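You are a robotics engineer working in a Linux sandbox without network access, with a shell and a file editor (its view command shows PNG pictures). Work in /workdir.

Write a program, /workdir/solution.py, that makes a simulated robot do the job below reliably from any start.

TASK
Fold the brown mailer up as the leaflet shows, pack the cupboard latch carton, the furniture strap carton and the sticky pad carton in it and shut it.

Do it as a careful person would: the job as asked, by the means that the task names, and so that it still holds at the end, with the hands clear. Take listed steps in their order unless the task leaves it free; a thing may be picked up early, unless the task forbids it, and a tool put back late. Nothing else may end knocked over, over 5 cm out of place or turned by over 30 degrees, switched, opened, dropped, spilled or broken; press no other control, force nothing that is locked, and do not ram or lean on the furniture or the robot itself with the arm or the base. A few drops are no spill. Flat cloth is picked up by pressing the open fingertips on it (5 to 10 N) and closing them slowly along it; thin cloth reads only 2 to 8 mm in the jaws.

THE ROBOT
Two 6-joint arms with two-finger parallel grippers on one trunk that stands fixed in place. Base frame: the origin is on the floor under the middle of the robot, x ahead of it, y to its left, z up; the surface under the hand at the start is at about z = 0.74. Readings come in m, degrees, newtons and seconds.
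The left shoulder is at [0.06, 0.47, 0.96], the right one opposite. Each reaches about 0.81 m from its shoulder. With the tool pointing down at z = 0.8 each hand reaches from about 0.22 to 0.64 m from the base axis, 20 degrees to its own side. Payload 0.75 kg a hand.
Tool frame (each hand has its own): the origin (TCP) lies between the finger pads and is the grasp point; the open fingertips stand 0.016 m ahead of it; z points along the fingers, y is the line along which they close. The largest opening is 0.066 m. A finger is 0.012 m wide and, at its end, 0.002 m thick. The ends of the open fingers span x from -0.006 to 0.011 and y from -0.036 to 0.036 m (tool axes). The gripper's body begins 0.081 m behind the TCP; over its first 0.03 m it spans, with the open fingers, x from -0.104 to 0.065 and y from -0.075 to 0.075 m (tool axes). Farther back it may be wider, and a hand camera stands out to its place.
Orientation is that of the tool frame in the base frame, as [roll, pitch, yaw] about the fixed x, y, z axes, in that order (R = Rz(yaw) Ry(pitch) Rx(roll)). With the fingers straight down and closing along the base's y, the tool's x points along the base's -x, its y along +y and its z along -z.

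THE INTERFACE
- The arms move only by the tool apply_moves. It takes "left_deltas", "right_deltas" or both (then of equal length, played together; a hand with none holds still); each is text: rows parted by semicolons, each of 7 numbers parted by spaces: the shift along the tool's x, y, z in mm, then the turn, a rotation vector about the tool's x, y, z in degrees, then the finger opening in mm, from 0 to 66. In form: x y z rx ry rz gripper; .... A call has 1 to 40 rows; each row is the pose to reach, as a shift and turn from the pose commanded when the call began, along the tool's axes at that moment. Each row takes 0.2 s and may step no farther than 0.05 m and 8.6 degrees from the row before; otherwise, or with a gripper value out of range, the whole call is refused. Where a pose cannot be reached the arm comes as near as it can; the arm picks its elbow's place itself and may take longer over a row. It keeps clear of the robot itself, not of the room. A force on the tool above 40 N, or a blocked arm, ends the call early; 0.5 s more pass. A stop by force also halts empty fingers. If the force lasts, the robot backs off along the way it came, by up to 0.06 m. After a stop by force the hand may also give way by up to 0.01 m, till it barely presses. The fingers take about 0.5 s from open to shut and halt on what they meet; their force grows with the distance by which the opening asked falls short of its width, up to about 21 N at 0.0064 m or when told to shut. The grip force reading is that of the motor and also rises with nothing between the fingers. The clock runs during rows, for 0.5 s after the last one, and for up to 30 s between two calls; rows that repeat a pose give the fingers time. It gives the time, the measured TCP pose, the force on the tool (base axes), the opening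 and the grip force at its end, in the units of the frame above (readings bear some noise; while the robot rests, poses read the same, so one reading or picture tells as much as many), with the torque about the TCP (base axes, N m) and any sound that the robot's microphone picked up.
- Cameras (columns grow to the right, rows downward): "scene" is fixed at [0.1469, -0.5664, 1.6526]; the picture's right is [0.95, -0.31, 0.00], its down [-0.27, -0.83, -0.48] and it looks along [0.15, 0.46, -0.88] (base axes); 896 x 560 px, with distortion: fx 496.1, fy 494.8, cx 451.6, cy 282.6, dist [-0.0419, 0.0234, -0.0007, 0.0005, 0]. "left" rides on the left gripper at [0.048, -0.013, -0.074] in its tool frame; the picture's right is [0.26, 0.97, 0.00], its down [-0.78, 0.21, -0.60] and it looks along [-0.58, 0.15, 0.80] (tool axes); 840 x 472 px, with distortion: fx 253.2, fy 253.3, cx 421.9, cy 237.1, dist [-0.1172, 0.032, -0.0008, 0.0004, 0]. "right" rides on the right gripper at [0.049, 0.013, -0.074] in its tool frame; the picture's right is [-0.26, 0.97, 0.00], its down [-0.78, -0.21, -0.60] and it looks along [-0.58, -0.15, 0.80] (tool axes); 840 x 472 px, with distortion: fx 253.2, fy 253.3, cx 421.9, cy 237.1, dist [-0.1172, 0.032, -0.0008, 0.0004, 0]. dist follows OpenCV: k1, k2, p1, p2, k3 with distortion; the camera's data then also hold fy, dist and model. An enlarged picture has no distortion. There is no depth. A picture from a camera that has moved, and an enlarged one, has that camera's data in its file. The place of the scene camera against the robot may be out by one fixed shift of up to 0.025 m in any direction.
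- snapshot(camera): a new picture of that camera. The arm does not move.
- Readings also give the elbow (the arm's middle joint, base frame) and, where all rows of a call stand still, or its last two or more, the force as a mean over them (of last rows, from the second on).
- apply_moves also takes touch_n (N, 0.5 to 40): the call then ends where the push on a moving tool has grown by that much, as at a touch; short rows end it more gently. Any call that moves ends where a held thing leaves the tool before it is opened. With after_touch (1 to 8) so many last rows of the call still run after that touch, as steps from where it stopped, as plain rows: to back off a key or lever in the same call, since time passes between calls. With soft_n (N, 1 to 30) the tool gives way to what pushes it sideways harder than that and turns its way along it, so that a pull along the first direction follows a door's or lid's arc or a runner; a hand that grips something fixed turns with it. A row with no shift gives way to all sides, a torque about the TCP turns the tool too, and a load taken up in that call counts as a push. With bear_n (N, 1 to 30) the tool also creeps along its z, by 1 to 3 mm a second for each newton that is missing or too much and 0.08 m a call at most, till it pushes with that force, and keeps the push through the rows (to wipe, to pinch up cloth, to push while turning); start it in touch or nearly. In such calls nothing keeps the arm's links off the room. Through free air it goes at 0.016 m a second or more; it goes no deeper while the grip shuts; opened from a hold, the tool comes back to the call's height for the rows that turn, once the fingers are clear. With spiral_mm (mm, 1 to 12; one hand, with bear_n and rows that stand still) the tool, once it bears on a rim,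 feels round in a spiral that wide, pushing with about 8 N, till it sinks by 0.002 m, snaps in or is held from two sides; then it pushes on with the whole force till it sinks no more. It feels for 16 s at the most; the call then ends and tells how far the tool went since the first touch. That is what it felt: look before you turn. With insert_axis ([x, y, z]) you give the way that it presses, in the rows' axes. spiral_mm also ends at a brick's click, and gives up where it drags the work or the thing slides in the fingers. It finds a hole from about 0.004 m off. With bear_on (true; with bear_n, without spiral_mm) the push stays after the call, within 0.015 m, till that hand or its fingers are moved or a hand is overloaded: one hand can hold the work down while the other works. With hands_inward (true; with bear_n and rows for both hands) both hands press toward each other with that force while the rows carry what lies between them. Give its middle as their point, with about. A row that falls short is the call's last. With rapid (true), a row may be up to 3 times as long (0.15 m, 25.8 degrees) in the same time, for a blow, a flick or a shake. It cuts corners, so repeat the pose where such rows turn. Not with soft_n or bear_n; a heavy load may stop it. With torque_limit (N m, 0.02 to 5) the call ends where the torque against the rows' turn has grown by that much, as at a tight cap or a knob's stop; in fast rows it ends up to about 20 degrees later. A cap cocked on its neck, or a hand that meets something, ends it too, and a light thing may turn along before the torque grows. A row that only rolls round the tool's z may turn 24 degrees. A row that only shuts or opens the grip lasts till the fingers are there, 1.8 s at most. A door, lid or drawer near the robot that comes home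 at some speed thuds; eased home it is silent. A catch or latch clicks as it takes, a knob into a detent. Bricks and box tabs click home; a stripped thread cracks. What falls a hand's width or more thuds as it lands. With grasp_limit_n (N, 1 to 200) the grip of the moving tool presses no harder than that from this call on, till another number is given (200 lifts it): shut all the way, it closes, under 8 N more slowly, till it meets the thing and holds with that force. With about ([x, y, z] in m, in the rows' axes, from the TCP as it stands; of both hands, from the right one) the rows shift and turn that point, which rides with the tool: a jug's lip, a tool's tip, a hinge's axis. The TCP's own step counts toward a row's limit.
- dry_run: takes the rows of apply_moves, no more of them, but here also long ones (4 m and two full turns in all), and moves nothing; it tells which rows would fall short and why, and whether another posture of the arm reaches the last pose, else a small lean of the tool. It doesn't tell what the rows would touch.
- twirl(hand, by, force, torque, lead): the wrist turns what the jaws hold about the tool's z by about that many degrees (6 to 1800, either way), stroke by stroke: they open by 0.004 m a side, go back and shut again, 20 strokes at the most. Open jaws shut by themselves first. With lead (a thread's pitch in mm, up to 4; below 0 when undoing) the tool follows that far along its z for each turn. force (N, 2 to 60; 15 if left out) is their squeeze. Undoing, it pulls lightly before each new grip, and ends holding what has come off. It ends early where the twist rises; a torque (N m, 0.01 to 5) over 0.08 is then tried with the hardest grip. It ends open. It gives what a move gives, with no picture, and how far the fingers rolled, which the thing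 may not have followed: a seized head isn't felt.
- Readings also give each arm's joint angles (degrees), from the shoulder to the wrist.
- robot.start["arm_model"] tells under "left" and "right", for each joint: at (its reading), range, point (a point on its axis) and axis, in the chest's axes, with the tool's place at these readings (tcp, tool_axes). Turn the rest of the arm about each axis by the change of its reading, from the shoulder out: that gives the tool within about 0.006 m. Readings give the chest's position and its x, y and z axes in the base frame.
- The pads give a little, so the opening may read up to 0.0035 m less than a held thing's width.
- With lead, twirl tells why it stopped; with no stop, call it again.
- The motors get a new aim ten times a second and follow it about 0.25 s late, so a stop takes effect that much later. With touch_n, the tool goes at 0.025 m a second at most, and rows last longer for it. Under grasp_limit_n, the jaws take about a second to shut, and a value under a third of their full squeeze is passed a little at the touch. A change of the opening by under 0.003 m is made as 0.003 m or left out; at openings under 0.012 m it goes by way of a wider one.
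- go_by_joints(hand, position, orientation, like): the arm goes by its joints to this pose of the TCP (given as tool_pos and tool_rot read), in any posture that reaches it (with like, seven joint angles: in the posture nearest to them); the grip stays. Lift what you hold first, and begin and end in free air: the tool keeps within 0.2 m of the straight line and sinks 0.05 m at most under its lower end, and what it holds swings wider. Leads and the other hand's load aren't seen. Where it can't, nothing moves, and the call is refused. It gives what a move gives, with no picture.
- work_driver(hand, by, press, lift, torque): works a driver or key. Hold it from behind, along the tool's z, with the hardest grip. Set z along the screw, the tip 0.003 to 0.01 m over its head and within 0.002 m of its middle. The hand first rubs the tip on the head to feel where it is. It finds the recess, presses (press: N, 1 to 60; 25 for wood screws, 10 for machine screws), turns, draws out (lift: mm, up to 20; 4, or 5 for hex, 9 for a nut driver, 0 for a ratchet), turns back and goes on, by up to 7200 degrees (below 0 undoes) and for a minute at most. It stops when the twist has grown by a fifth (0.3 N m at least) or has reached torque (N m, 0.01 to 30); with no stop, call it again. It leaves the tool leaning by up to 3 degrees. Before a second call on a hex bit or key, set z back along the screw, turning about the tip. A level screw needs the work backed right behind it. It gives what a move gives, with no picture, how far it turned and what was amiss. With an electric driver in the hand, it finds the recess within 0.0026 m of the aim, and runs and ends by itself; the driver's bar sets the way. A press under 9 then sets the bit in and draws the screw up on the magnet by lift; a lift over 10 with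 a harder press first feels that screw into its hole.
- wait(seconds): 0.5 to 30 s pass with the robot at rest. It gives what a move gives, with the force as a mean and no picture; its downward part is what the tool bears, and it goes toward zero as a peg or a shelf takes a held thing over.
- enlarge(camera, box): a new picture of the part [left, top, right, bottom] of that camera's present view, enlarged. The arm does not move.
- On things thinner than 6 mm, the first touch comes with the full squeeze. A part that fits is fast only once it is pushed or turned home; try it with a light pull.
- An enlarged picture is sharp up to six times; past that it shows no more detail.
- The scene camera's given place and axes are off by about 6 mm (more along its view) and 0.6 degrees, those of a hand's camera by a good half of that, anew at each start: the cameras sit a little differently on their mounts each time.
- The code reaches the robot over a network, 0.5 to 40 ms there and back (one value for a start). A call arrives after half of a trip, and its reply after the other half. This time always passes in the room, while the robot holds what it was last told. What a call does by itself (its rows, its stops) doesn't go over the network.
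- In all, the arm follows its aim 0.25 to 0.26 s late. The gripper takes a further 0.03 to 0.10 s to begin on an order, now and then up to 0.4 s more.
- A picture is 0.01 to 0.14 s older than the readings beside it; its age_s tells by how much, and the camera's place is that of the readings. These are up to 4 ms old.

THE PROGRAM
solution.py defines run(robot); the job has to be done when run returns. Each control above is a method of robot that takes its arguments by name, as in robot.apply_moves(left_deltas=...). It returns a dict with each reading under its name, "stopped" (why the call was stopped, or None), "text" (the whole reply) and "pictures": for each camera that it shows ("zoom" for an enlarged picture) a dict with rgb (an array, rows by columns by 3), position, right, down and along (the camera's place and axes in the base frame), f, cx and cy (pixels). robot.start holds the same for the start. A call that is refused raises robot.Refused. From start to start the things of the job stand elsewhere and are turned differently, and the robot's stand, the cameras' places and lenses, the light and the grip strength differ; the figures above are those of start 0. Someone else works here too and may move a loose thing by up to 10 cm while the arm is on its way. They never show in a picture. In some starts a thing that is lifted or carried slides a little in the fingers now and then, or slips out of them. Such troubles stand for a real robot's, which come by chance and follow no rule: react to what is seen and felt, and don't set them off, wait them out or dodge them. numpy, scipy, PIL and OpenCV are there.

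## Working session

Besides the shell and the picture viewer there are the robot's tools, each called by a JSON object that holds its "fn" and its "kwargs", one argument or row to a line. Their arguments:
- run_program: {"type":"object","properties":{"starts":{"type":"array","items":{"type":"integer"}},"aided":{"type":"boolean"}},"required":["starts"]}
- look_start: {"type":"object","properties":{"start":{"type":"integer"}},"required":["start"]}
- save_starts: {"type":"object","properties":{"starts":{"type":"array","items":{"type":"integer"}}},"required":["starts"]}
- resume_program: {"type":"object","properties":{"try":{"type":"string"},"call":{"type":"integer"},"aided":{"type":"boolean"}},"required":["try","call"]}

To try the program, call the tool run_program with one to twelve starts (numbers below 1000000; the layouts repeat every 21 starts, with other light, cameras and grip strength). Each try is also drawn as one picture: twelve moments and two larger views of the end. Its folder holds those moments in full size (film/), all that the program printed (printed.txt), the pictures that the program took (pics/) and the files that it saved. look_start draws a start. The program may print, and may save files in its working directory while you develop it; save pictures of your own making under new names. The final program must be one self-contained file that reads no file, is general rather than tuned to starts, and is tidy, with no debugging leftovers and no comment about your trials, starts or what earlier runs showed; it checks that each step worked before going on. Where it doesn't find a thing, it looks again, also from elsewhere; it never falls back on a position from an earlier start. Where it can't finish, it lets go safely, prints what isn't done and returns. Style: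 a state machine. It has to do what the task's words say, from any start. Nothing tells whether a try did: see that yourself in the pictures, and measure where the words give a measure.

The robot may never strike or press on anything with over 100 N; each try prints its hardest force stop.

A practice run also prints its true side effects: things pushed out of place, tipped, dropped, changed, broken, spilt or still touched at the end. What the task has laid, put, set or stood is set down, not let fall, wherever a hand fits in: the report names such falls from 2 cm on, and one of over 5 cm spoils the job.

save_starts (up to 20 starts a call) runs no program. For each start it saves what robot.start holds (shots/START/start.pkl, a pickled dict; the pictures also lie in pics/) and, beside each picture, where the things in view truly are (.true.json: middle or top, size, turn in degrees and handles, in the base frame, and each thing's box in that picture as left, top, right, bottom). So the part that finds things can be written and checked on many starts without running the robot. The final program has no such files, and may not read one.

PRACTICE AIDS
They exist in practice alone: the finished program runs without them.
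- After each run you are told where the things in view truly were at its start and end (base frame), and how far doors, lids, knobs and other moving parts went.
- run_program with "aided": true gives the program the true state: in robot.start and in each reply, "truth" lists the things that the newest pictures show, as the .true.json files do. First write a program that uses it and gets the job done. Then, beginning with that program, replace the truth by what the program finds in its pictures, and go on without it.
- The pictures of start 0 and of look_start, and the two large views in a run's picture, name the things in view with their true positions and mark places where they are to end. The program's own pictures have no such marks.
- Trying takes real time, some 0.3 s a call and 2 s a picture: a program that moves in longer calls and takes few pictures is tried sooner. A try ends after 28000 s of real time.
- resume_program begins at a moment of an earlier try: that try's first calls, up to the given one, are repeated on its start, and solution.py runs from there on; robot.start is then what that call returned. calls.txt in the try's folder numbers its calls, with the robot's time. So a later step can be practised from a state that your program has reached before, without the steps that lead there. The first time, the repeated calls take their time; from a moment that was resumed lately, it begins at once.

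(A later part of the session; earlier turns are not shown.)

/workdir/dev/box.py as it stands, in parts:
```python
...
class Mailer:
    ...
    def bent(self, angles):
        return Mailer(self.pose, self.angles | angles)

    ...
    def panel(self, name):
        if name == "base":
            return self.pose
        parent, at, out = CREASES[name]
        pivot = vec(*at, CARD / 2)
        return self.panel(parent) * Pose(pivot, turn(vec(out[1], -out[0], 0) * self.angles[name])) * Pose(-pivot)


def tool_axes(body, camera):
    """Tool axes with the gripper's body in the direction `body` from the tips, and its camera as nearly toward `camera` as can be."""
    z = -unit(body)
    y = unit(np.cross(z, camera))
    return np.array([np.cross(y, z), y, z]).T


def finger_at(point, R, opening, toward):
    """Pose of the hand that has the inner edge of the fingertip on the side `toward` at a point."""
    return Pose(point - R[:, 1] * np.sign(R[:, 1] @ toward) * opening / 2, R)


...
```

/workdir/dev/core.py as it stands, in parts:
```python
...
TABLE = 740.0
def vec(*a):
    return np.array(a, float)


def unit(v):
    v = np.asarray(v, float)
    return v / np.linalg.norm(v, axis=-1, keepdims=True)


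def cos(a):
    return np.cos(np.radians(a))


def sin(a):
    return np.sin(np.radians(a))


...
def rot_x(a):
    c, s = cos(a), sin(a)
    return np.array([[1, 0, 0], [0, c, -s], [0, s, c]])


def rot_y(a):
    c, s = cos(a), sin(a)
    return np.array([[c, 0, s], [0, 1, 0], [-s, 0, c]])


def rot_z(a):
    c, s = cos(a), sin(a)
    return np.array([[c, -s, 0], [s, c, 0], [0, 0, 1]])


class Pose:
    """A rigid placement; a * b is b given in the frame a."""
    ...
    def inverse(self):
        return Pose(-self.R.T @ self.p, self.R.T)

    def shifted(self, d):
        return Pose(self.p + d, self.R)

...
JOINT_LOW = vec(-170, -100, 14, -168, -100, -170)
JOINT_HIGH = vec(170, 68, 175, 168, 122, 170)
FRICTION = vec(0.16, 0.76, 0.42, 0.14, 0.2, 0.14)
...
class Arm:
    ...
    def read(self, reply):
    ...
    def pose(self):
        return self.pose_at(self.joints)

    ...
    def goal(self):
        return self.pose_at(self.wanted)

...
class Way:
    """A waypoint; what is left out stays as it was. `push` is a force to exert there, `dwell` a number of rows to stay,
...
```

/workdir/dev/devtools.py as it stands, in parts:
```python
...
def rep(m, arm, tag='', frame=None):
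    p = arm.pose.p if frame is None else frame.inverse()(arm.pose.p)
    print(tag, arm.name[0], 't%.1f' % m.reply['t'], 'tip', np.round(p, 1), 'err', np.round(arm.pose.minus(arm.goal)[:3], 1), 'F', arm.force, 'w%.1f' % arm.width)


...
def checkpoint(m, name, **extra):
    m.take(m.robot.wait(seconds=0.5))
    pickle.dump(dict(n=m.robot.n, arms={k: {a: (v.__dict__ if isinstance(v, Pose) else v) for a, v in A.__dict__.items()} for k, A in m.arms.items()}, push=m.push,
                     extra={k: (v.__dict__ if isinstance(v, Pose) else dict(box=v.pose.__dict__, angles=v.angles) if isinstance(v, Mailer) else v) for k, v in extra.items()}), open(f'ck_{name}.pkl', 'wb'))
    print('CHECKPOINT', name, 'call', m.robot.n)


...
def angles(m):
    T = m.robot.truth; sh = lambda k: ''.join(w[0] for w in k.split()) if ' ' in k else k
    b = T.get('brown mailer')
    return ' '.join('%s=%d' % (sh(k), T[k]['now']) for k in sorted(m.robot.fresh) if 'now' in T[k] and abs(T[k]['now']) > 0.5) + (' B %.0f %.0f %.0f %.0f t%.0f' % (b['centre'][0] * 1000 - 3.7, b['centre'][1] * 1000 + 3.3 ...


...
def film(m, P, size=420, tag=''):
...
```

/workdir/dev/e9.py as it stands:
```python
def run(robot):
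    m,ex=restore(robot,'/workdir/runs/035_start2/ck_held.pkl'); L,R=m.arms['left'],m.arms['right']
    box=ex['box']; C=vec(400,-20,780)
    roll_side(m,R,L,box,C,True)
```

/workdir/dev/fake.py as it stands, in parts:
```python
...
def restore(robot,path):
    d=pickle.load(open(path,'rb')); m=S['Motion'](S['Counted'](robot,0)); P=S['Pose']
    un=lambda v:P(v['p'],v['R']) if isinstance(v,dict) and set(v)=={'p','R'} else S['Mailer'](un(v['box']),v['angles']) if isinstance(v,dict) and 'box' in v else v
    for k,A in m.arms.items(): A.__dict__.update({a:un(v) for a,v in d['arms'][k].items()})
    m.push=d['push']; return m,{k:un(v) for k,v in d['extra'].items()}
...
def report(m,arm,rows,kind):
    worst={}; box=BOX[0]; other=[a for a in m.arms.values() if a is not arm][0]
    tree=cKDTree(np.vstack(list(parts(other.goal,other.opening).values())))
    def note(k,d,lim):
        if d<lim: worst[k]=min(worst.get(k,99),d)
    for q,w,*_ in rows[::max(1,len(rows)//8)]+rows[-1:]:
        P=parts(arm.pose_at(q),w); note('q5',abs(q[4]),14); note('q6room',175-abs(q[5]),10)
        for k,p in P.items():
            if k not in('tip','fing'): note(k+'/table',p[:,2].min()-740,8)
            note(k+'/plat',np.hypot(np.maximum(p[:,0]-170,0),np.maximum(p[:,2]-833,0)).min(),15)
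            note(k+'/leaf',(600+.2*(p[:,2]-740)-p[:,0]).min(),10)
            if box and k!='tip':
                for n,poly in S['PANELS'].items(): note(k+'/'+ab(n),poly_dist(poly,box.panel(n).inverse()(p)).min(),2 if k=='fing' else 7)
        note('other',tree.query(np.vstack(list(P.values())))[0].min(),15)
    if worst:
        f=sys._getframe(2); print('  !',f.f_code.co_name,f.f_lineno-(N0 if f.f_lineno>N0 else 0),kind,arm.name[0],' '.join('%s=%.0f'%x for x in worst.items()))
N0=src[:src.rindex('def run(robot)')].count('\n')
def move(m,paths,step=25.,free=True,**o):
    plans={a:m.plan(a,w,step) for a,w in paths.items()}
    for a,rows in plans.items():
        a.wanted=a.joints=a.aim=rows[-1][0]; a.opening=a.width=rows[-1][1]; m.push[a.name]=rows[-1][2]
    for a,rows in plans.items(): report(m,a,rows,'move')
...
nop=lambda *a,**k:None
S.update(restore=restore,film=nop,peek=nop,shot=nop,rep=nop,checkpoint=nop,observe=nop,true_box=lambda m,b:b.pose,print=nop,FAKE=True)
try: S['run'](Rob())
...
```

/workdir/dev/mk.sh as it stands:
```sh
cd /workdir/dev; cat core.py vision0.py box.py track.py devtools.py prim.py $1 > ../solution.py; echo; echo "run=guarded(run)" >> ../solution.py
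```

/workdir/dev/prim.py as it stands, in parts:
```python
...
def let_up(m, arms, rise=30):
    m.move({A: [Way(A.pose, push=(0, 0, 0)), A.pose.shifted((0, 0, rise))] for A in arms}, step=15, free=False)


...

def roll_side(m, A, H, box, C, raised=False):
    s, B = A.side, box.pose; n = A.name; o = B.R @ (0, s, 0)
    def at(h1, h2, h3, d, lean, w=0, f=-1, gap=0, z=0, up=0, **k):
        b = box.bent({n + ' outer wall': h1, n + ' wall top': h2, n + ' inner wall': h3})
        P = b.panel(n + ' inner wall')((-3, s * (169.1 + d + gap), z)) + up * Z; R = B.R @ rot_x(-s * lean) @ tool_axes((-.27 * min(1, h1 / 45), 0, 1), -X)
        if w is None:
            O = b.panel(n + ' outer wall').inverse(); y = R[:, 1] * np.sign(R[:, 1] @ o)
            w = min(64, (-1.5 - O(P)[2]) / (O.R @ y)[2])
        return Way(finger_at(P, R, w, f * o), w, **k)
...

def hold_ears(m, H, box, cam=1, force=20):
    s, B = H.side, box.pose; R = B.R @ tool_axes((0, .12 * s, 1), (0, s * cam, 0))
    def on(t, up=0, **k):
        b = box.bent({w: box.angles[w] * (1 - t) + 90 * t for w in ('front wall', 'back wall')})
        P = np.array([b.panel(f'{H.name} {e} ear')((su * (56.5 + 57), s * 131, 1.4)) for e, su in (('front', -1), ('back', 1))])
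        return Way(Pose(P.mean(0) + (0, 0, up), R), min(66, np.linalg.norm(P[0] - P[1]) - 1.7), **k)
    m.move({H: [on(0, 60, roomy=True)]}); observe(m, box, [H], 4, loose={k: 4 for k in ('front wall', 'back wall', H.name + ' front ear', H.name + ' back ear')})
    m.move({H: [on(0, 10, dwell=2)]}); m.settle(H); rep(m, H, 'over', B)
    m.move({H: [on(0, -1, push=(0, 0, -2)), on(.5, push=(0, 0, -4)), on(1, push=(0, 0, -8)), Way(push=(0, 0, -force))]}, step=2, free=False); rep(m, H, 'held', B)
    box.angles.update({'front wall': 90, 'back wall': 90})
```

```bash
cd /workdir/dev; python3 - <<'EOF'
s=open('prim.py').read()
a=s.index("def roll_side"); b=s.index("def hold_ears")
s=s[:a]+'''def roll_side(m, A, H, box, C, stage=0):
    s, B = A.side, box.pose; n = A.name; o = B.R @ (0, s, 0); U = 33
    def wall(h1, h2, h3):
        return box.bent({n + ' outer wall': h1, n + ' wall top': h2, n + ' inner wall': h3}).panel(n + ' inner wall')
    def at(h1, h2, h3, d, lean, roll=0, u=10, **k):
        R = B.R @ rot_x(-s * lean) @ tool_axes((-.27 * min(1, h1 / 45), 0, 1), (-cos(roll), -s * sin(roll), 0))
        return Way(Pose(wall(h1, h2, h3)((u, s * (169.1 + d), -3 * sin(roll) * (h1 < 80))), R), 0, **k)
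    def go(tag, *ways, step=10):
        m.move({A: [at(*x) if isinstance(x, tuple) else x for x in ways]}, step=step, free=False); rep(m, A, tag, B); film(m, C, 400, tag)
    E = 65.7
    a0 = box.angles[n + ' inner wall'] + box.angles[n + ' wall top']
    def under(a, off=0):
        w = at(0, a / 8, a * 7 / 8, E, 45); w.pose = w.pose.shifted(B.R @ (0, s * (-7 + 1.2 + off), -19)); w.pose.p[2] = max(w.pose.p[2], TABLE + 5); return w
    def two(lean, du, dv, dz, inward, down, v=85, z=72):
        P1 = vec(U, s * v, z); d = vec(-du, -s * dv, -dz); y = unit(d); body = vec(0, s * sin(lean), cos(lean))
        R = B.R @ tool_axes(body - y * (body @ y), np.cross(y, body) * s * -1 * np.sign(np.cross(-X, Z)[1]))
        return Way(Pose(B(P1 + d / 2), R), max(0, np.linalg.norm(d) - 1.7), push=-inward * o - down * Z)
    if stage < 1:
        m.move({A: [Way(under(a0, 30).pose.shifted((0, 0, 40)), 0), under(a0, 15), under(a0)] + [under(a) for a in np.linspace(a0, 65, 4)[1:]]}, step=12, free=False)
        go('low', (0, 12, 52, 42, 47), (0, 12, 52, 15, 48))
        go('h90', (15, 12, 45, 14, 48), (30, 12, 42, 13, 45), (45, 12, 42, 11, 42, 20, 16), (60, 12, 42, 9, 38, 55, 24), (75, 12, 42, 7, 34, 80, U))
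        go('corner', two(28, 1.7, 0, 0, 0, 0, 92, 80), two(25, 1.7, 0, 0, 4, 4, 90.5, 78.5), step=5)
        go('top', two(10, 1.7, 0, 0, 6, 10, 88.5, 77), two(-5, 1.7, 0, 0, 5, 13, 86, 75), two(-15, 1.7, 0, 0, 3, 14), step=5)
        checkpoint(m, 'top' + n, box=box)
    go('open', two(-22, 25, 10, 8, 2, 11), two(-26, 48, 18, 20, 2, 10), step=5)
    go('swing', two(-27, 50, 10, 25, 1, 10), step=3)
    go('in', two(-27, 50, 3, 26, 0, 10), Way(dwell=1), step=3)
    go('press', two(-27, 50, 1, 26, 0, 20), Way(dwell=2), step=3)
    checkpoint(m, 'pressed', box=box)
    go('off', Way(A.pose, push=(0, 0, 0)), A.pose.shifted(-10 * o + 10 * Z), A.pose.shifted(-10 * o + 50 * Z))


'''+s[b:]
open('prim.py','w').write(s)
EOF
sed -i 's/C,True)/C)/' e9.py; sh mk.sh e9.py; python3 fake.py
```

```text
  ! roll_side 1052 move r fing/riw=-0
  ! go 1042 move r fing/riw=-1
  ! go 1042 move r fing/riw=-1
  ! go 1042 move r fing/rlw=-1 rail/rlw=1 cam/lid=1 cam/tf=1 cam/rlw=5
  ! go 1042 move r fing/rlw=-1 rail/rlw=1 cam/rlw=1 cam/lid=1 cam/tf=1 fing/lid=-1 rail/lid=1 wrist/tf=-0 rail/tf=1 wrist/lid=-0 dummy/tf=1
FAILED Trouble('the right arm cannot reach [422. -65. 808.] [ 53.  63.  34. -14.  99. 166.] [ 53.78  64.84  30.45 -15.92 101.72 170.61]') [('run', 4), ('roll_side', 1058), ('go', 1042), ('move', 38), ('plan', 260), ('line', 248)]
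```

```bash
cd /workdir/dev; python3 - <<'EOF'
s=open('prim.py').read()
s=s.replace("U = 33","U = 42").replace("(-cos(roll), -s * sin(roll), 0))","(-cos(roll), s * sin(roll), 0))").replace("-.27 * min(1, h1 / 45)","-.45 * min(1, h1 / 60)")
a=s.index("    def two("); b=s.index("    if stage < 1:")
s=s[:a]+'''    def two(lean, w, yaw, inward, down, v=85, z=72):
        R = B.R @ rot_z(s * yaw) @ rot_y(-25) @ rot_x(-s * lean) @ tool_axes(Z, (0, s, 0))
        return Way(finger_at(B((U, s * v, z)), R, w + 1.7, B.R[:, 0]), w, push=-inward * o - down * Z)
'''+s[b:]
a=s.index("        go('corner'"); b=s.index("    checkpoint(m, 'pressed'")
s=s[:a]+'''        go('corner', two(28, 0, 0, 0, 0, 92, 80), two(25, 0, 0, 4, 4, 90.5, 78.5), step=5)
        go('top', two(10, 0, 0, 6, 10, 88.5, 77), two(-5, 0, 10, 5, 13, 86, 75), two(-12, 0, 20, 3, 14), step=5)
        checkpoint(m, 'top' + n, box=box)
    go('open', two(-18, 25, 22, 2, 11), two(-22, 52, 22, 2, 10), step=5)
    go('swing', two(-24, 52, 11, 1, 10), step=3)
    go('in', two(-25, 52, 3, 0, 10), Way(dwell=1), step=3)
    go('press', two(-25, 52, 1, 0, 20), Way(dwell=2), step=3)
'''+s[b:]
s=s.replace("m.move({A: [at(*x) if isinstance(x, tuple) else x for x in ways]}, step=step, free=False); rep(m, A, tag, B);","m.move({A: [at(*x) if isinstance(x, tuple) else x for x in ways]}, step=step, free=False); rep(m, A, tag, B); print('   tips', B.inverse()(A.pose([(0, k * (A.width / 2 + .85), 0) for k in (1, -1)])).ravel().round(1));")
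open('prim.py','w').write(s)
s=open('fake.py').read()
s=s.replace("print('  !',f.f_code.co_name,","print('  !',f.f_locals.get('tag',f.f_code.co_name),").replace("print=nop,","print=print if len(sys.argv)>1 else nop,")
open('fake.py','w').write(s)
EOF
sh mk.sh e9.py; python3 fake.py v
```

```text
  ! roll_side 1051 move r fing/riw=-0
  ! low 1042 move r fing/riw=-1
   tips [  10.  -176.2   16.3   10.  -177.4   15.1]
  ! h90 1042 move r fing/riw=-1 q5=6
   tips [  41.2 -110.3   82.7   42.8 -110.9   83.1]
  ! corner 1042 move r q5=7 rail/rlw=4
   tips [ 40.5 -90.5  77.8  42.  -90.5  78.5]
  ! top 1042 move r rail/rlw=-0 rail/lid=-1 rail/tf=-1 other=0 fing/lid=-1 dummy/lid=-1 dummy/tf=-1
   tips [ 40.6 -84.5  71.3  42.  -85.   72. ]
FAILED Trouble('the right arm cannot reach [421. -61. 801.] [ 56.  67.  28. -23. 101.  -6.] [ 56.35  70.99  21.7  -23.46 104.74  -6.72]') [('run', 4), ('roll_side', 1057), ('go', 1042), ('move', 38), ('plan', 260), ('line', 248)]
```

```bash
cd /workdir/dev; cat > e10.py <<'EOF'
def run(robot):
    m,ex=restore(robot,'/workdir/runs/041_start2/ck_squeezed.pkl'); H,A=m.arms['left'],m.arms['right']
    box=ex['box']; C=vec(400,-20,780); s, B = A.side, box.pose; n = A.name; o = B.R @ (0, s, 0)
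    def go(tag, *ways, step=10):
        m.move({A: ways}, step=step, free=False); rep(m, A, tag, B); film(m, C, 400, tag)
    def two(lean, inward, down, v, z, roll=90, w=0):
        R = B.R @ rot_y(-17) @ rot_x(-s * lean) @ tool_axes(Z, (-cos(roll), s * sin(roll), 0))
        return Way(Pose(B((0, s * v, z)), R), w, push=-inward * o - down * Z)
    go('free', two(5,0,0,82,42,0,40), two(10,0,0,82,70,0,60), two(15,0,0,110,110,0,60), two(30,0,0,170,110,45,30), two(35,0,0,170,85))
    go('corner', two(35,0,0,145,62), two(30,0,0,125,72), two(25,0,0,105,77),two(20,3,4,90,77), step=8)
    go('top', two(5,5,10,87.5,75), step=4)
    go('top', two(-5,3,13,86,73), step=4)
    go('top', two(-12,2,17,85,71), step=4)
    go('top', two(-15,2,22,85,70), step=4)
    checkpoint(m,'top',box=box)
    go('off', Way(A.pose, push=(0, 0, 0)), two(0,0,0,90,85), two(20,0,0,130,110), two(20,0,0,150,120,45,30), two(20,0,0,150,120,0,64))
EOF
sh mk.sh e10.py; python3 fake.py v
```

```text
  ! free 5 move r dummy/rlw=1 dummy/lid=-1 dummy/tf=-1
  ! top 5 move r rail/lid=7 other=10
  ! top 5 move r rail/lid=5 other=1
  ! top 5 move r rail/lid=5 other=2
  ! off 5 move r rail/lid=5 other=2 rail/tf=7
ok
```

```bash
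cd /workdir/dev; sed -i "s|^    go('free'|    m.move({H:[Pose(H.goal.p,B.R@rot_x(-15)@B.R.T@H.goal.R)]},step=3,free=False)\n    go('free'|" e10.py; sh mk.sh e10.py; python3 fake.py v
```

```text
  ! run 9 move l rail/llw=-1 rail/lid=3
  ! free 5 move r dummy/rlw=1 dummy/lid=-1 dummy/tf=-1
  ! top 5 move r rail/lid=7
  ! top 5 move r rail/lid=5
  ! top 5 move r rail/lid=5 other=13
  ! off 5 move r rail/lid=5 other=13 rail/tf=7
ok
```

{"fn": "resume_program", "kwargs": {
  "try": "041_start2",
  "call": 346,
  "aided": true
}}

```text
start 2: the program ran to its end; ended at 451 s after 17 calls; force stops 0; side effects: mailer left front ear is still touched; mailer left back ear is still touched; mailer left dust is still touched; picture: runs/042_start2/film.png
truly, at the start (base frame, m): brown mailer middle [0.323, -0.035, 0.741], turned -109.0 degrees; cupboard latch carton middle [0.394, 0.347, 0.748], turned -29.0 degrees; brown mailer inside top [0.327, -0.036, 0.743], turned -109.0 degrees; furniture strap carton middle [0.433, -0.279, 0.748], turned 149.0 degrees; sticky pad carton middle [0.417, -0.375, 0.748], turned 26.0 degrees; brown mailer left front ear middle [0.275, 0.103, 0.741], turned to -0.0 degrees (shut 90.0, open 0.0); brown mailer left outer wall middle [0.364, 0.087, 0.741], turned to -0.0 degrees (shut 90.0, open 0.0); brown mailer front wall middle [0.237, -0.006, 0.741], turned to 0.0 degrees (shut 90.0, open 0.0); brown mailer left wall top middle [0.376, 0.123, 0.741], turned to 0.0 degrees (shut 90.0, open 0.0); brown mailer left inner wall middle [0.388, 0.158, 0.741], turned to 0.0 degrees (shut 90.0, open 0.0); brown mailer right inner wall middle [0.258, -0.227, 0.741], turned to 0.0 degrees (shut 90.0, open 0.0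); brown mailer right wall top middle [0.27, -0.192, 0.741], turned to 0.0 degrees (shut 90.0, open 0.0); brown mailer right back ear middle [0.371, -0.172, 0.741], turned to 0.0 degrees (shut 90.0, open 0.0); brown mailer right outer wall middle [0.282, -0.156, 0.741], turned to -0.0 degrees (shut 90.0, open 0.0); brown mailer left back ear middle [0.445, 0.046, 0.741], turned to 0.0 degrees (shut 90.0, open 0.0); brown mailer right lid wing middle [0.459, -0.194, 0.741], turned to 0.0 degrees (shut 90.0, open 0.0)
truly, at the end (base frame, m): brown mailer middle [0.409, 0.013, 0.742], turned -93.0 degrees; cupboard latch carton middle [0.4, 0.378, 0.748], turned -12.0 degrees; brown mailer inside top [0.413, 0.013, 0.743], turned -93.0 degrees; furniture strap carton middle [0.455, -0.292, 0.748], turned 134.0 degrees; sticky pad carton middle [0.417, -0.375, 0.748], turned 26.0 degrees; brown mailer left front ear middle [0.381, 0.108, 0.775], turned to 80.9 degrees (shut 90.0, open 0.0); brown mailer left back ear middle [0.447, 0.105, 0.776], turned to 80.9 degrees (shut 90.0, open 0.0); brown mailer left outer wall middle [0.415, 0.141, 0.742], turned to 0.5 degrees (shut 90.0, open 0.0); brown mailer right inner wall middle [0.404, -0.094, 0.817], turned to 78.4 degrees (shut 90.0, open 0.0); brown mailer right wall top middle [0.403, -0.124, 0.799], turned to 23.8 degrees (shut 90.0, open 0.0); brown mailer left lid wing middle [0.485, 0.117, 0.864], turned to -5.2 degrees (shut 90.0, open 0.0); brown mailer right lid wing middle [0.472, -0.097, 0.865], turned to 0.1 degrees (shut 90.0, open 0.0); brown mailer left wall top middle [0.417, 0.179, 0.742], turned to -0.1 degrees (shut 90.0, open 0.0); brown mailer left inner wall middle [0.418, 0.216, 0.742],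 turned to 0.0 degrees (shut 90.0, open 0.0); brown mailer right outer wall middle [0.404, -0.102, 0.769], turned to 51.5 degrees (shut 90.0, open 0.0); brown mailer front wall middle [0.352, 0.016, 0.776], turned to 88.4 degrees (shut 90.0, open 0.0)
truly, parts that move: brown mailer left front ear turns from 90 (shut) to 0 (open) degrees: -0 at the start, -0 to 97.4 on the way, 80.9 at the end; brown mailer left outer wall turns from 90 (shut) to 0 (open) degrees: -0 at the start, -0 to 0.5 on the way, 0.5 at the end; brown mailer front wall turns from 90 (shut) to 0 (open) degrees: 0 at the start, 0 to 88.4 on the way, 88.4 at the end; brown mailer left wall top turns from 90 (shut) to 0 (open) degrees: 0 at the start, -0.1 to 0 on the way, -0.1 at the end; brown mailer left inner wall turns from 90 (shut) to 0 (open) degrees: 0 at the start, 0 to 0 on the way, 0 at the end; brown mailer right inner wall turns from 90 (shut) to 0 (open) degrees: 0 at the start, 0 to 135.3 on the way, 78.4 at the end; brown mailer right wall top turns from 90 (shut) to 0 (open) degrees: 0 at the start, 0 to 54.7 on the way, 23.8 at the end; brown mailer right back ear turns from 90 (shut) to 0 (open) degrees: 0 at the start, 0 to 100.1 on the way, 100.1 at the end
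free r t435.4 tip [  -1.  -168.3   89.7] err [-1.   1.7  4.7] F [-0.1 -0.8  1.5] w0.0
  [1 free] lbe=82 lfe=82 llw=-5 rbe=87 rfe=89 riw=78 row=51 rwt=24 B 405 16 1 -2 t0
corner r t438.6 tip [ -6.2 -84.6  78.1] err [-6.   5.6  1.1] F [-3.7 -3.9  1. ] w0.0
  [2 corner] lbe=82 lfe=82 llw=-5 rbe=87 rfe=89 riw=85 row=57 rwt=26 B 405 16 1 -2 t0
top r t440.1 tip [ -9.9 -80.8  71.1] err [-9.6  7.1 -3.9] F [-1.7 -4.1  3.3] w0.0
  [3 top] lbe=82 lfe=81 llw=-5 rbe=89 rfe=89 riw=90 row=57 rwt=27 B 405 16 0 -2 t0
top r t441.4 tip [-10.2 -78.3  70.9] err [-9.9  8.  -2.1] F [-2.6 -4.5 10. ] w0.0
  [4 top] lbe=81 lfe=81 llw=-5 rbe=94 rfe=89 riw=90 row=59 rwt=27 B 405 16 0 -2 t0
top r t442.4 tip [-10.3 -76.7  70.5] err [-10.    8.7  -0.5] F [-4.1 -4.4 17.8] w0.0
  [5 top] fw=88 lbe=81 lfe=81 llw=-5 rbe=98 rfe=89 riw=92 row=61 rwt=25 B 405 16 0 -2 t0
top r t443.3 tip [-10.3 -76.2  70.7] err [-10.    9.1   0.7] F [-3.6 -5.5 22.8] w0.0
  [6 top] fw=88 lbe=81 lfe=81 llw=-5 rbe=99 rfe=89 riw=93 row=61 rwt=23 B 405 16 0 -2 t0
CHECKPOINT top call 361
off r t450.9 tip [  -1.3 -150.   125.9] err [-1.3  0.   5.9] F [ 2.9  2.7 -2.4] w63.9
  [7 off] fw=88 lbe=80 lfe=80 llw=-5 riw=78 row=51 rwt=23 B 405 16 1 -2 t0
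```

```bash
cd /workdir/dev; sed -i 's/JOINT_HIGH = vec(170, 68,/JOINT_HIGH = vec(170, 71,/' core.py; python3 - <<'EOF'
s=open('prim.py').read()
s=s.replace("tool_axes((0, .12 * s, 1), (0, s * cam, 0))\n    def on","tool_axes((0, .3 * s, 1), (0, s * cam, 0))\n    def on")
s=s.replace("two(-22, 52, 22","two(-18, 52, 22").replace("two(-24, 52, 11","two(-20, 52, 11").replace("two(-25, 52, 3,","two(-21, 52, 3,").replace("two(-25, 52, 1,","two(-21, 52, 1,").replace("two(-18, 25, 22","two(-15, 25, 22")
open('prim.py','w').write(s)
EOF
cat > e9.py <<'EOF'
def run(robot):
    m,ex=restore(robot,'/workdir/runs/032_start2/ck_raisedright.pkl'); L,R=m.arms['left'],m.arms['right']
    box=ex['box']; C=vec(400,-20,780)
    let_up(m,[L],110)
    hold_ears(m,L,box,-1); film(m,C,400,'held')
    checkpoint(m,'held',box=box)
    roll_side(m,R,L,box,C)
EOF
sh mk.sh e9.py; python3 fake.py v
```

```text
  ! let_up 926 move l fing/lfe=2
  ! hold_ears 1073 move l rail/llw=3
  ! roll_side 1051 move r fing/riw=-0
  ! low 1042 move r fing/riw=-1
   tips [  10.  -176.2   16.3   10.  -177.4   15.1]
  ! h90 1042 move r fing/riw=-1 q5=6
   tips [  41.2 -110.3   82.7   42.8 -110.9   83.1]
  ! corner 1042 move r q5=7 rail/rlw=4
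   tips [ 40.5 -90.5  77.8  42.  -90.5  78.5]
  ! top 1042 move r rail/rlw=-0 rail/lid=-1 rail/tf=-1 other=1 fing/lid=-1 dummy/lid=-1 dummy/tf=-1
   tips [ 40.6 -84.5  71.3  42.  -85.   72. ]
  ! open 1042 move r fing/lid=-1 rail/rlw=-1 rail/lid=-1 rail/tf=-1 dummy/lid=-1 dummy/tf=-1 other=1
   tips [ -3.1 -66.8  49.3  42.  -85.   72. ]
  ! swing 1042 move r fing/lid=-1 rail/rlw=3 rail/lid=-1 rail/tf=-1 dummy/lid=2 other=1
   tips [ -5.8 -75.7  49.3  42.  -85.   72. ]
  ! in 1042 move r fing/lid=1 rail/rlw=7 rail/lid=-1 rail/tf=2 other=0 fing/rfe=0
   tips [ -6.6 -82.5  49.3  42.  -85.   72. ]
  ! press 1042 move r fing/rfe=-0 rail/lid=-1 other=1
   tips [ -6.7 -84.2  49.3  42.  -85.   72. ]
  ! off 1042 move r fing/rfe=0 rail/lid=-1 other=1 rail/tf=-1
   tips [ -6.7 -74.2  99.3  42.  -75.  122. ]
ok
```

```bash
cd /workdir/dev; python3 - <<'EOF'
s=open('prim.py').read()
s=s.replace("two(-5, 0, 10, 5, 13, 86, 75), two(-12, 0, 20, 3, 14), step=5)","two(0, 0, 5, 5, 13, 86, 75), two(-5, 0, 8, 3, 14), step=5)\n        let_up(m, [H], 20); m.move({H: [H.goal.shifted(-80 * o + 20 * Z)]}); rep(m, A, 'alone', B); film(m, C, 400, 'alone')")
open('prim.py','w').write(s)
EOF
sh mk.sh e9.py; python3 fake.py | grep other
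```

```text
  ! top 1042 move r rail/rlw=-0 rail/lid=-1 rail/tf=-1 other=15
  ! let_up 926 move l rail/llw=-1 other=12
```

{"fn": "resume_program", "kwargs": {
  "try": "032_start2",
  "call": 312,
  "aided": true
}}

```text
start 2: the program ran to its end; ended at 433 s after 32 calls; force stops 0; side effects: none; picture: runs/043_start2/film.png
truly, at the start (base frame, m): brown mailer middle [0.323, -0.035, 0.741], turned -109.0 degrees; cupboard latch carton middle [0.394, 0.347, 0.748], turned -29.0 degrees; brown mailer inside top [0.327, -0.036, 0.743], turned -109.0 degrees; furniture strap carton middle [0.433, -0.279, 0.748], turned 149.0 degrees; sticky pad carton middle [0.417, -0.375, 0.748], turned 26.0 degrees; brown mailer left front ear middle [0.275, 0.103, 0.741], turned to -0.0 degrees (shut 90.0, open 0.0); brown mailer left outer wall middle [0.364, 0.087, 0.741], turned to -0.0 degrees (shut 90.0, open 0.0); brown mailer front wall middle [0.237, -0.006, 0.741], turned to 0.0 degrees (shut 90.0, open 0.0); brown mailer left wall top middle [0.376, 0.123, 0.741], turned to 0.0 degrees (shut 90.0, open 0.0); brown mailer left inner wall middle [0.388, 0.158, 0.741], turned to 0.0 degrees (shut 90.0, open 0.0); brown mailer right inner wall middle [0.258, -0.227, 0.741], turned to 0.0 degrees (shut 90.0, open 0.0); brown mailer right wall top middle [0.27, -0.192, 0.741], turned to 0.0 degrees (shut 90.0, open 0.0); brown mailer right back ear middle [0.371, -0.172, 0.741], turned to 0.0 degrees (shut 90.0, open 0.0); brown mailer right outer wall middle [0.282, -0.156, 0.741], turned to -0.0 degrees (shut 90.0, open 0.0); brown mailer left back ear middle [0.445, 0.046, 0.741], turned to 0.0 degrees (shut 90.0, open 0.0); brown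 mailer right lid wing middle [0.459, -0.194, 0.741], turned to 0.0 degrees (shut 90.0, open 0.0)
truly, at the end (base frame, m): brown mailer middle [0.393, -0.038, 0.741], turned -92.0 degrees; cupboard latch carton middle [0.4, 0.378, 0.748], turned -12.0 degrees; brown mailer inside top [0.397, -0.038, 0.743], turned -92.0 degrees; furniture strap carton middle [0.455, -0.292, 0.748], turned 134.0 degrees; sticky pad carton middle [0.417, -0.375, 0.748], turned 26.0 degrees; brown mailer back wall middle [0.453, -0.04, 0.776], turned to 83.6 degrees (shut 90.0, open 0.0); brown mailer lid middle [0.464, -0.041, 0.865], turned to -0.7 degrees (shut 90.0, open 0.0); brown mailer right back ear middle [0.425, -0.13, 0.777], turned to 89.0 degrees (shut 90.0, open 0.0); brown mailer front wall middle [0.329, -0.036, 0.775], turned to 77.6 degrees (shut 90.0, open 0.0); brown mailer right inner wall middle [0.389, -0.15, 0.826], turned to 30.0 degrees (shut 90.0, open 0.0); brown mailer right front ear middle [0.35, -0.128, 0.779], turned to 86.9 degrees (shut 90.0, open 0.0); brown mailer right outer wall middle [0.389, -0.153, 0.768], turned to 50.8 degrees (shut 90.0, open 0.0); brown mailer right lid wing middle [0.46, -0.148, 0.864], turned to -1.1 degrees (shut 90.0, open 0.0); brown mailer left inner wall middle [0.4, 0.165, 0.742], turned to 0.0 degrees (shut 90.0, open 0.0); brown mailer left back ear middle [0.431, 0.051, 0.777], turned to 89.9 degrees (shut 90.0, open 0.0); brown mailer right wall top middle [0.388, -0.174, 0.798], turned to 52.9 degrees (shut 90.0, open 0.0)
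truly, parts that move: brown mailer left front ear turns from 90 (shut) to 0 (open) degrees: -0 at the start, -0 to 95.9 on the way, 90.6 at the end; brown mailer left outer wall turns from 90 (shut) to 0 (open) degrees: -0 at the start, -0 to 0.1 on the way, 0.1 at the end; brown mailer front wall turns from 90 (shut) to 0 (open) degrees: 0 at the start, 0 to 87.8 on the way, 77.6 at the end; brown mailer left wall top turns from 90 (shut) to 0 (open) degrees: 0 at the start, -0.1 to 0 on the way, -0 at the end; brown mailer left inner wall turns from 90 (shut) to 0 (open) degrees: 0 at the start, 0 to 0 on the way, 0 at the end; brown mailer right inner wall turns from 90 (shut) to 0 (open) degrees: 0 at the start, 0 to 57.7 on the way, 30 at the end; brown mailer right wall top turns from 90 (shut) to 0 (open) degrees: 0 at the start, 0 to 91.4 on the way, 52.9 at the end; brown mailer right back ear turns from 90 (shut) to 0 (open) degrees: 0 at the start, 0 to 90.6 on the way, 89 at the end
04 15 0 -1 t0
over l t398.4 tip [-3.9 91.5 76.1] err [-0.4 -0.1 -0.2] F [0.4 0.  2.9] w59.2
held l t401.9 tip [-1.3 89.6 57.9] err [-0.8 -2.  -0.4] F [-4.9  1.5 23.4] w26.4
  [2 held] bw=84 fw=87 lbe=94 lfe=95 llw=-3 lid=-1 riw=28 rwt=2 B 404 15 0 -1 t0
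CHECKPOINT held call 320
low r t407.9 tip [  12.3 -177.3   15.5] err [ 2.2 -0.6 -0.2] F [-1.5 -3.3  2.6] w0.0
   tips [  12.3 -176.7   16.1   12.3 -177.9   14.9]
  [3 low] fw=87 lbe=94 lfe=95 llw=-3 rbe=90 rfe=90 riw=47 row=6 rwt=9 B 405 15 0 -1 t0
h90 r t412.5 tip [  43.8 -109.8   82.3] err [ 1.9  0.7 -0.6] F [-4.  -4.2  3.4] w0.0
   tips [  43.1 -109.5   82.1   44.6 -110.1   82.5]
  [4 h90] lbe=95 lfe=95 llw=-3 rbe=90 rfe=90 riw=37 row=76 rwt=8 B 405 15 0 -1 t0
corner r t414.5 tip [ 45.5 -89.8  79.6] err [4.3 0.5 1.4] F [-2.3 -6.2  5.8] w0.0
   tips [ 44.7 -89.8  79.2  46.3 -89.9  79.9]
  [5 corner] lbe=95 lfe=95 llw=-3 rbe=90 rfe=90 riw=45 row=90 rwt=13 B 405 15 0 -1 t0
top r t416.6 tip [ 45.2 -82.6  69.9] err [ 4.1  2.1 -1.8] F [ 1.1 -3.3 17.4] w0.0
   tips [ 44.5 -82.5  69.5  46.  -82.7  70.2]
  [6 top] lbe=95 lfe=95 llw=-1 lid=-3 rbe=90 rfe=90 riw=30 row=90 rwt=91 B 405 15 0 -1 t0
alone r t420.4 tip [ 45.  -82.5  70. ] err [ 3.9  2.2 -1.7] F [ 1.3 -3.9 16.4] w0.0
  [7 alone] bw=84 llw=-1 lid=-3 rbe=90 rfe=90 riw=30 row=90 rwt=91 B 405 15 0 -1 t0
CHECKPOINT topright call 333
open r t423.7 tip [ 10.7 -70.7  44. ] err [ -8.6   5.4 -16.7] F [-0.9 -1.8  2.3] w51.5
   tips [-12.  -61.6  33.6  33.4 -79.9  54.3]
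  [8 open] bw=83 fw=83 llw=-1 lid=-1 rbe=89 rfe=89 riw=52 rlw=-1 row=89 rwt=89 B 396 7 0 -4 t0
swing r t425.1 tip [  8.2 -79.6  40.3] err [ -9.9   1.1 -20.4] F [ 7.  10.  -1.8] w51.5
   tips [-15.8 -74.9  30.   32.3 -84.3  50.6]
  [9 swing] bw=83 fw=83 lid=-1 rbe=89 rfe=89 riw=52 rlw=-1 row=88 rwt=89 B 394 -9 0 -3 t0
in r t426.7 tip [  9.1 -84.6  40.2] err [ -8.6  -0.6 -20.5] F [ 5.2  9.8 -0.9] w51.5
   tips [-15.4 -83.2  29.9  33.6 -86.   50.4]
  [10 in] bw=83 fw=83 lid=0 rbe=89 rfe=89 riw=51 rlw=-1 row=88 rwt=89 B 394 -19 0 -2 t0
press r t428.7 tip [  1.5 -88.9  25.3] err [-16.3  -3.8 -35.4] F [ 2.6  4.2 -1.7] w51.5
   tips [-23.4 -88.   15.9  26.3 -89.8  34.6]
  [11 press] bw=83 fw=83 lid=0 rbe=89 rfe=89 riw=57 rlw=-1 row=88 rwt=89 B 390 -26 0 -2 t0
CHECKPOINT pressed call 342
off r t432.9 tip [  3.8 -77.9  71.3] err [ 2.3  0.9 -4.3] F [ 1.5  2.6 -3.2] w51.5
   tips [-21.1 -76.9  61.8  28.6 -78.9  80.8]
  [12 off] bw=83 fw=77 lbe=89 lid=0 rbe=89 rfe=86 riw=30 rlw=-1 row=50 rwt=52 B 389 -35 0 -1 t0
```

```bash
cd /workdir/dev; python3 - <<'EOF'
s=open('prim.py').read()
a=s.index("def roll_side"); b=s.index("def hold_ears")
s=s[:a]+'''def roll_side(m, A, H, box, C, stage=0):
    s, B = A.side, box.pose; n = A.name; o = B.R @ (0, s, 0)
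    def at(h1, h2, h3, d, lean, w=0, f=-1, up=0, **k):
        b = box.bent({n + ' outer wall': h1, n + ' wall top': h2, n + ' inner wall': h3})
        P = b.panel(n + ' inner wall')((-3, s * (169.1 + d), 0)) + up * Z; R = B.R @ rot_x(-s * lean) @ tool_axes((-.27 * min(1, h1 / 45), 0, 1), -X)
        if w is None:
            O = b.panel(n + ' outer wall').inverse(); y = R[:, 1] * np.sign(R[:, 1] @ o)
            w = min(64, (-1.5 - O(P)[2]) / (O.R @ y)[2])
        return Way(finger_at(P, R, w, f * o), w, **k)
    def go(tag, *ways, step=10):
        m.move({A: [at(*x) if isinstance(x, tuple) else x for x in ways]}, step=step, free=False); rep(m, A, tag, B); print('   tips', B.inverse()(A.pose([(0, k * A.width / 2, 0) for k in (1, -1)]))[:, 1:].ravel().round(1)); film(m, C, 400, tag)
    E = 65.7
    a0 = box.angles[n + ' inner wall'] + box.angles[n + ' wall top']
    def under(a, off=0):
        w = at(0, a / 8, a * 7 / 8, E, 45, f=0); w.pose = w.pose.shifted(B.R @ (0, s * (-7 + 1.2 + off), -19)); w.pose.p[2] = max(w.pose.p[2], TABLE + 5); return w
    if stage < 1:
        m.move({A: [Way(under(a0, 30).pose.shifted((0, 0, 40)), 0), under(a0, 15), under(a0)] + [under(a) for a in np.linspace(a0, 65, 4)[1:]]}, step=12, free=False)
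        go('h90', (0, 12, 52, 42, 47), (0, 12, 52, 13, 48), (15, 12, 45, 12, 48), (22, 12, 42, 11, 48), (35, 12, 42, 10, 46, 36), (50, 12, 40, 9, 42, 36), (65, 12, 38, 8, 36, 36), (80, 12, 38, 7, 30, 36), (90, 14, 38, 6, 25, 36))
        go('top', (90, 40, 38, 5, 22, 32), (90, 70, 38, 5, 20, 28), at(90, 92, 40, 6, 18, 24, up=-2), step=3)
        checkpoint(m, 'top' + n, box=box)
    go('d12', (90, 90, 50, 13, 16, None), step=3)
    go('d20', (90, 90, 62, 21, 12, None), step=3)
    go('d28', (90, 88, 76, 29, 6, None), step=3)
    go('squeezed', Way(Pose(B((-3, 90 * s, 37)), at(90, 0, 0, 0, 0).pose.R), 0), Way(dwell=4), step=3)
    checkpoint(m, 'squeezed', box=box)
    go('pull', Way(push=(0, 0, -15)), Way(dwell=3))
    go('opened', Way(A.pose, push=(0, 0, 0)), Way(opening=30, dwell=3))


'''+s[b:]
open('prim.py','w').write(s)
EOF
cat > e9.py <<'EOF'
def run(robot):
    m,ex=restore(robot,'/workdir/runs/043_start2/ck_held.pkl'); L,R=m.arms['left'],m.arms['right']
    box=ex['box']; C=vec(400,-20,780)
    roll_side(m,R,L,box,C)
EOF
sh mk.sh e9.py; python3 fake.py | grep -v lid
```

```text
  ! roll_side 1050 move r fing/riw=-0
  ! h90 1044 move r fing/riw=-1
ok
```

{"fn": "resume_program", "kwargs": {
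  "try": "043_start2",
  "call": 320,
  "aided": true
}}

```text
start 2: the program ran to its end; ended at 427 s after 20 calls; force stops 0; side effects: mailer left front ear is still touched; mailer left back ear is still touched; mailer right inner is still touched; mailer left dust is still touched; picture: runs/044_start2/film.png
truly, at the start (base frame, m): brown mailer middle [0.323, -0.035, 0.741], turned -109.0 degrees; cupboard latch carton middle [0.394, 0.347, 0.748], turned -29.0 degrees; brown mailer inside top [0.327, -0.036, 0.743], turned -109.0 degrees; furniture strap carton middle [0.433, -0.279, 0.748], turned 149.0 degrees; sticky pad carton middle [0.417, -0.375, 0.748], turned 26.0 degrees; brown mailer left front ear middle [0.275, 0.103, 0.741], turned to -0.0 degrees (shut 90.0, open 0.0); brown mailer left outer wall middle [0.364, 0.087, 0.741], turned to -0.0 degrees (shut 90.0, open 0.0); brown mailer front wall middle [0.237, -0.006, 0.741], turned to 0.0 degrees (shut 90.0, open 0.0); brown mailer left wall top middle [0.376, 0.123, 0.741], turned to 0.0 degrees (shut 90.0, open 0.0); brown mailer left inner wall middle [0.388, 0.158, 0.741], turned to 0.0 degrees (shut 90.0, open 0.0); brown mailer right inner wall middle [0.258, -0.227, 0.741], turned to 0.0 degrees (shut 90.0, open 0.0); brown mailer right wall top middle [0.27, -0.192, 0.741], turned to 0.0 degrees (shut 90.0, open 0.0); brown mailer right back ear middle [0.371, -0.172, 0.741], turned to 0.0 degrees (shut 90.0, open 0.0); brown mailer right outer wall middle [0.282, -0.156, 0.741], turned to -0.0 degrees (shut 90.0, open 0.0); brown mailer left back ear middle [0.445, 0.046, 0.741], turned to 0.0 degrees (shut 90.0, open 0.0); brown mailer right lid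 wing middle [0.459, -0.194, 0.741], turned to 0.0 degrees (shut 90.0, open 0.0)
truly, at the end (base frame, m): brown mailer middle [0.409, 0.012, 0.741], turned -92.0 degrees; cupboard latch carton middle [0.4, 0.378, 0.748], turned -12.0 degrees; brown mailer inside top [0.413, 0.012, 0.743], turned -92.0 degrees; furniture strap carton middle [0.455, -0.292, 0.748], turned 134.0 degrees; sticky pad carton middle [0.417, -0.375, 0.748], turned 26.0 degrees; brown mailer right wall top middle [0.405, -0.08, 0.811], turned to 85.3 degrees (shut 90.0, open 0.0); brown mailer right inner wall middle [0.406, -0.055, 0.785], turned to 58.2 degrees (shut 90.0, open 0.0); brown mailer right outer wall middle [0.405, -0.082, 0.776], turned to 88.1 degrees (shut 90.0, open 0.0); brown mailer right back ear middle [0.44, -0.079, 0.777], turned to 89.2 degrees (shut 90.0, open 0.0); brown mailer right front ear middle [0.373, -0.076, 0.775], turned to 89.4 degrees (shut 90.0, open 0.0); brown mailer left front ear middle [0.38, 0.101, 0.775], turned to 96.6 degrees (shut 90.0, open 0.0); brown mailer left back ear middle [0.447, 0.098, 0.777], turned to 95.8 degrees (shut 90.0, open 0.0); brown mailer left outer wall middle [0.414, 0.14, 0.742], turned to 0.1 degrees (shut 90.0, open 0.0); brown mailer left lid wing middle [0.485, 0.117, 0.864], turned to -3.6 degrees (shut 90.0, open 0.0); brown mailer right lid wing middle [0.475, -0.098, 0.865], turned to 0.1 degrees (shut 90.0, open 0.0); brown mailer left wall top middle [0.415, 0.178, 0.742], turned to -0.1 degrees (shut 90.0, open 0.0)
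truly, parts that move: brown mailer left front ear turns from 90 (shut) to 0 (open) degrees: -0 at the start, -0 to 96.6 on the way, 96.6 at the end; brown mailer left outer wall turns from 90 (shut) to 0 (open) degrees: -0 at the start, -0 to 0.1 on the way, 0.1 at the end; brown mailer front wall turns from 90 (shut) to 0 (open) degrees: 0 at the start, 0 to 87.8 on the way, 87.8 at the end; brown mailer left wall top turns from 90 (shut) to 0 (open) degrees: 0 at the start, -0.1 to 0 on the way, -0.1 at the end; brown mailer left inner wall turns from 90 (shut) to 0 (open) degrees: 0 at the start, 0 to 0 on the way, 0 at the end; brown mailer right inner wall turns from 90 (shut) to 0 (open) degrees: 0 at the start, 0 to 70.1 on the way, 58.2 at the end; brown mailer right wall top turns from 90 (shut) to 0 (open) degrees: 0 at the start, 0 to 93.3 on the way, 85.3 at the end; brown mailer right back ear turns from 90 (shut) to 0 (open) degrees: 0 at the start, 0 to 90.7 on the way, 89.2 at the end
h90 r t410.9 tip [   1.1 -105.4   73.8] err [ 4.1 -1.3 -0.3] F [-5.3 -6.2  5. ] w35.7
   tips [ -89.2   81.3 -121.6   66.3]
  [1 h90] lbe=95 lfe=95 llw=-3 rbe=90 rfe=90 riw=40 row=90 rwt=12 B 405 15 0 -1 t0
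top r t413.6 tip [  3.1 -90.1  66.6] err [6.2 2.3 5.2] F [-2.8 -3.6  5.8] w24.2
   tips [ -78.7   70.5 -101.6   62.7]
  [2 top] lbe=95 lfe=95 llw=-3 rbe=90 rfe=91 riw=50 row=90 rwt=65 B 405 15 0 -1 t0
CHECKPOINT topright call 327
d12 r t415.8 tip [  2.5 -84.9  62.7] err [5.5 1.7 4.2] F [-3.1 -3.7  5.2] w21.1
   tips [-74.8  65.7 -95.   59.6]
  [3 d12] lbe=95 lfe=96 llw=-3 rbe=90 rfe=90 riw=53 row=90 rwt=71 B 405 15 0 -1 t0
d20 r t417.1 tip [  2.6 -85.   53.8] err [5.7 0.7 3.6] F [-2.  -4.4  4.4] w20.5
   tips [-75.   56.  -95.   51.6]
  [4 d20] lbe=95 lfe=96 llw=-3 rbe=90 rfe=90 riw=52 row=90 rwt=91 B 405 15 0 -1 t0
d28 r t418.8 tip [  2.8 -85.5  44.9] err [5.8 1.1 2.8] F [-2.5 -4.3  4. ] w18.9
   tips [-76.1  45.9 -94.9  43.8]
  [5 d28] lbe=95 lfe=96 llw=-3 rbe=89 rfe=90 riw=65 row=90 rwt=93 B 405 15 0 -1 t0
squeezed r t420.8 tip [  3.2 -86.6  44.3] err [6.3 3.2 7.3] F [-2.8 -5.6  8.5] w16.4
   tips [-78.4  44.5 -94.8  44.2]
  [6 squeezed] lbe=95 lfe=96 llw=-3 rbe=89 rfe=90 riw=69 row=89 rwt=93 B 405 15 0 -1 t0
CHECKPOINT squeezed call 336
pull r t424.2 tip [  3.4 -86.6  44. ] err [6.5 3.2 7. ] F [-1.7 -2.4 28.9] w16.4
   tips [-78.4  44.1 -94.8  43.9]
  [7 pull] lbe=95 lfe=96 llw=-3 rbe=89 rfe=90 riw=70 row=89 rwt=92 B 405 15 0 -1 t0
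opened r t426.8 tip [  5.5 -83.8  47.4] err [2.2 2.7 3.4] F [-4.2 -2.4  0.6] w30.7
   tips [-68.5  47.6 -99.2  47.2]
  [8 opened] lbe=95 lfe=96 llw=-3 rbe=89 rfe=89 riw=58 row=88 rwt=85 B 405 15 0 -1 t0
```

```bash
cd /workdir/dev; python3 - <<'EOF'
s=open('prim.py').read()
a=s.index("def roll_side"); b=s.index("def hold_ears")
s=s[:a]+'''def roll_side(m, A, H, box, C, stage=0):
    s, B = A.side, box.pose; n = A.name; o = B.R @ (0, s, 0); U = 22
    RA = B.R @ rot_x(-s * 48) @ tool_axes(Z, -X); RH = B.R @ rot_x(s * 34) @ tool_axes(Z, (0, s, 0))
    def inner(h1, h2, h3, d, u=U):
        return box.bent({n + ' outer wall': h1, n + ' wall top': h2, n + ' inner wall': h3}).panel(n + ' inner wall')((u, s * (169.1 + d), 0))
    def go(tag, *ways, step=10, arm=A):
        m.move({arm: [Pose(inner(*x), RA) if isinstance(x, tuple) else x for x in ways]}, step=step, free=False); rep(m, arm, tag, B); film(m, C, 400, tag)
    E = 65.7
    a0 = box.angles[n + ' inner wall'] + box.angles[n + ' wall top']
    def under(a, off=0):
        p = inner(0, a / 8, a * 7 / 8, E) + (off - 6) * o - 19 * Z
        return Pose((*p[:2], max(p[2], TABLE + 5)), RA)
    top = lambda v, z, inward, down: Way(Pose(B((U, s * v, z)), RA), push=-inward * o - down * Z)
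    if stage < 1:
        m.move({A: [Way(under(a0, 30).shifted((0, 0, 40)), 0), under(a0, 15), under(a0)] + [under(a) for a in np.linspace(a0, 65, 4)[1:]]}, step=12, free=False)
        go('h90', (0, 12, 52, 42), (0, 12, 52, 14), (15, 12, 45, 13), (30, 12, 42, 12), (45, 12, 40, 11), (60, 12, 40, 10), (75, 12, 38, 9), (90, 14, 38, 8))
        go('top', top(84, 79, 3, 4), top(81, 75, 5, 10), top(79, 71.5, 4, 15), Way(dwell=1), step=2)
        checkpoint(m, 'top' + n, box=box)
    def shove(h2, h3, d, gap=0, force=0):
        return Way(Pose(inner(90, h2, h3, d, -12) + RH[:, 0] * (-4.9 - gap), RH), 0, push=force * o)
    let_up(m, [H], 25); rep(m, A, 'alone', B)
    go('near', Way(Pose(B((-12, -s * 10, 95)), RH), 0), shove(90, 30, 50, 10), arm=H, step=20)
    go('swing', shove(90, 50, 50), shove(90, 68, 50), arm=H, step=6)
    go('scrape', shove(80, 88, 48, 0, 4), shove(66, 108, 47, 0, 5), arm=H, step=4)
    go('home', shove(80, 101, 47, 0, 5), Way(dwell=2), arm=H, step=4); rep(m, A, 'top', B)
    go('back', shove(90, 80, 47), arm=H, step=2)
    go('off', Way(A.pose, push=(0, 0, 0)), A.pose.shifted(15 * Z), A.pose.shifted(40 * o + 30 * Z))
    checkpoint(m, 'rolled', box=box)


'''+s[b:]
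open('prim.py','w').write(s)
EOF
sh mk.sh e9.py; python3 fake.py
```

```text
  ! roll_side 1048 move r fing/riw=-0
  ! h90 1040 move r fing/riw=-1
  ! let_up 926 move l rail/llw=-1
  ! near 1040 move l rail/llw=-1 rail/lid=-1 rail/tf=-1
  ! swing 1040 move l rail/lid=-1 dummy/lfe=-1 dummy/lbe=2 rail/fw=5 rail/bw=5
  ! scrape 1040 move l rail/fw=5 rail/bw=5 rail/lid=-1 dummy/lfe=-0 dummy/lbe=1 other=12
  ! home 1040 move l rail/fw=5 rail/bw=5 rail/lid=-1 other=8
  ! back 1040 move l rail/fw=5 rail/bw=4 rail/lid=-1 other=9 dummy/lfe=1
ok
```

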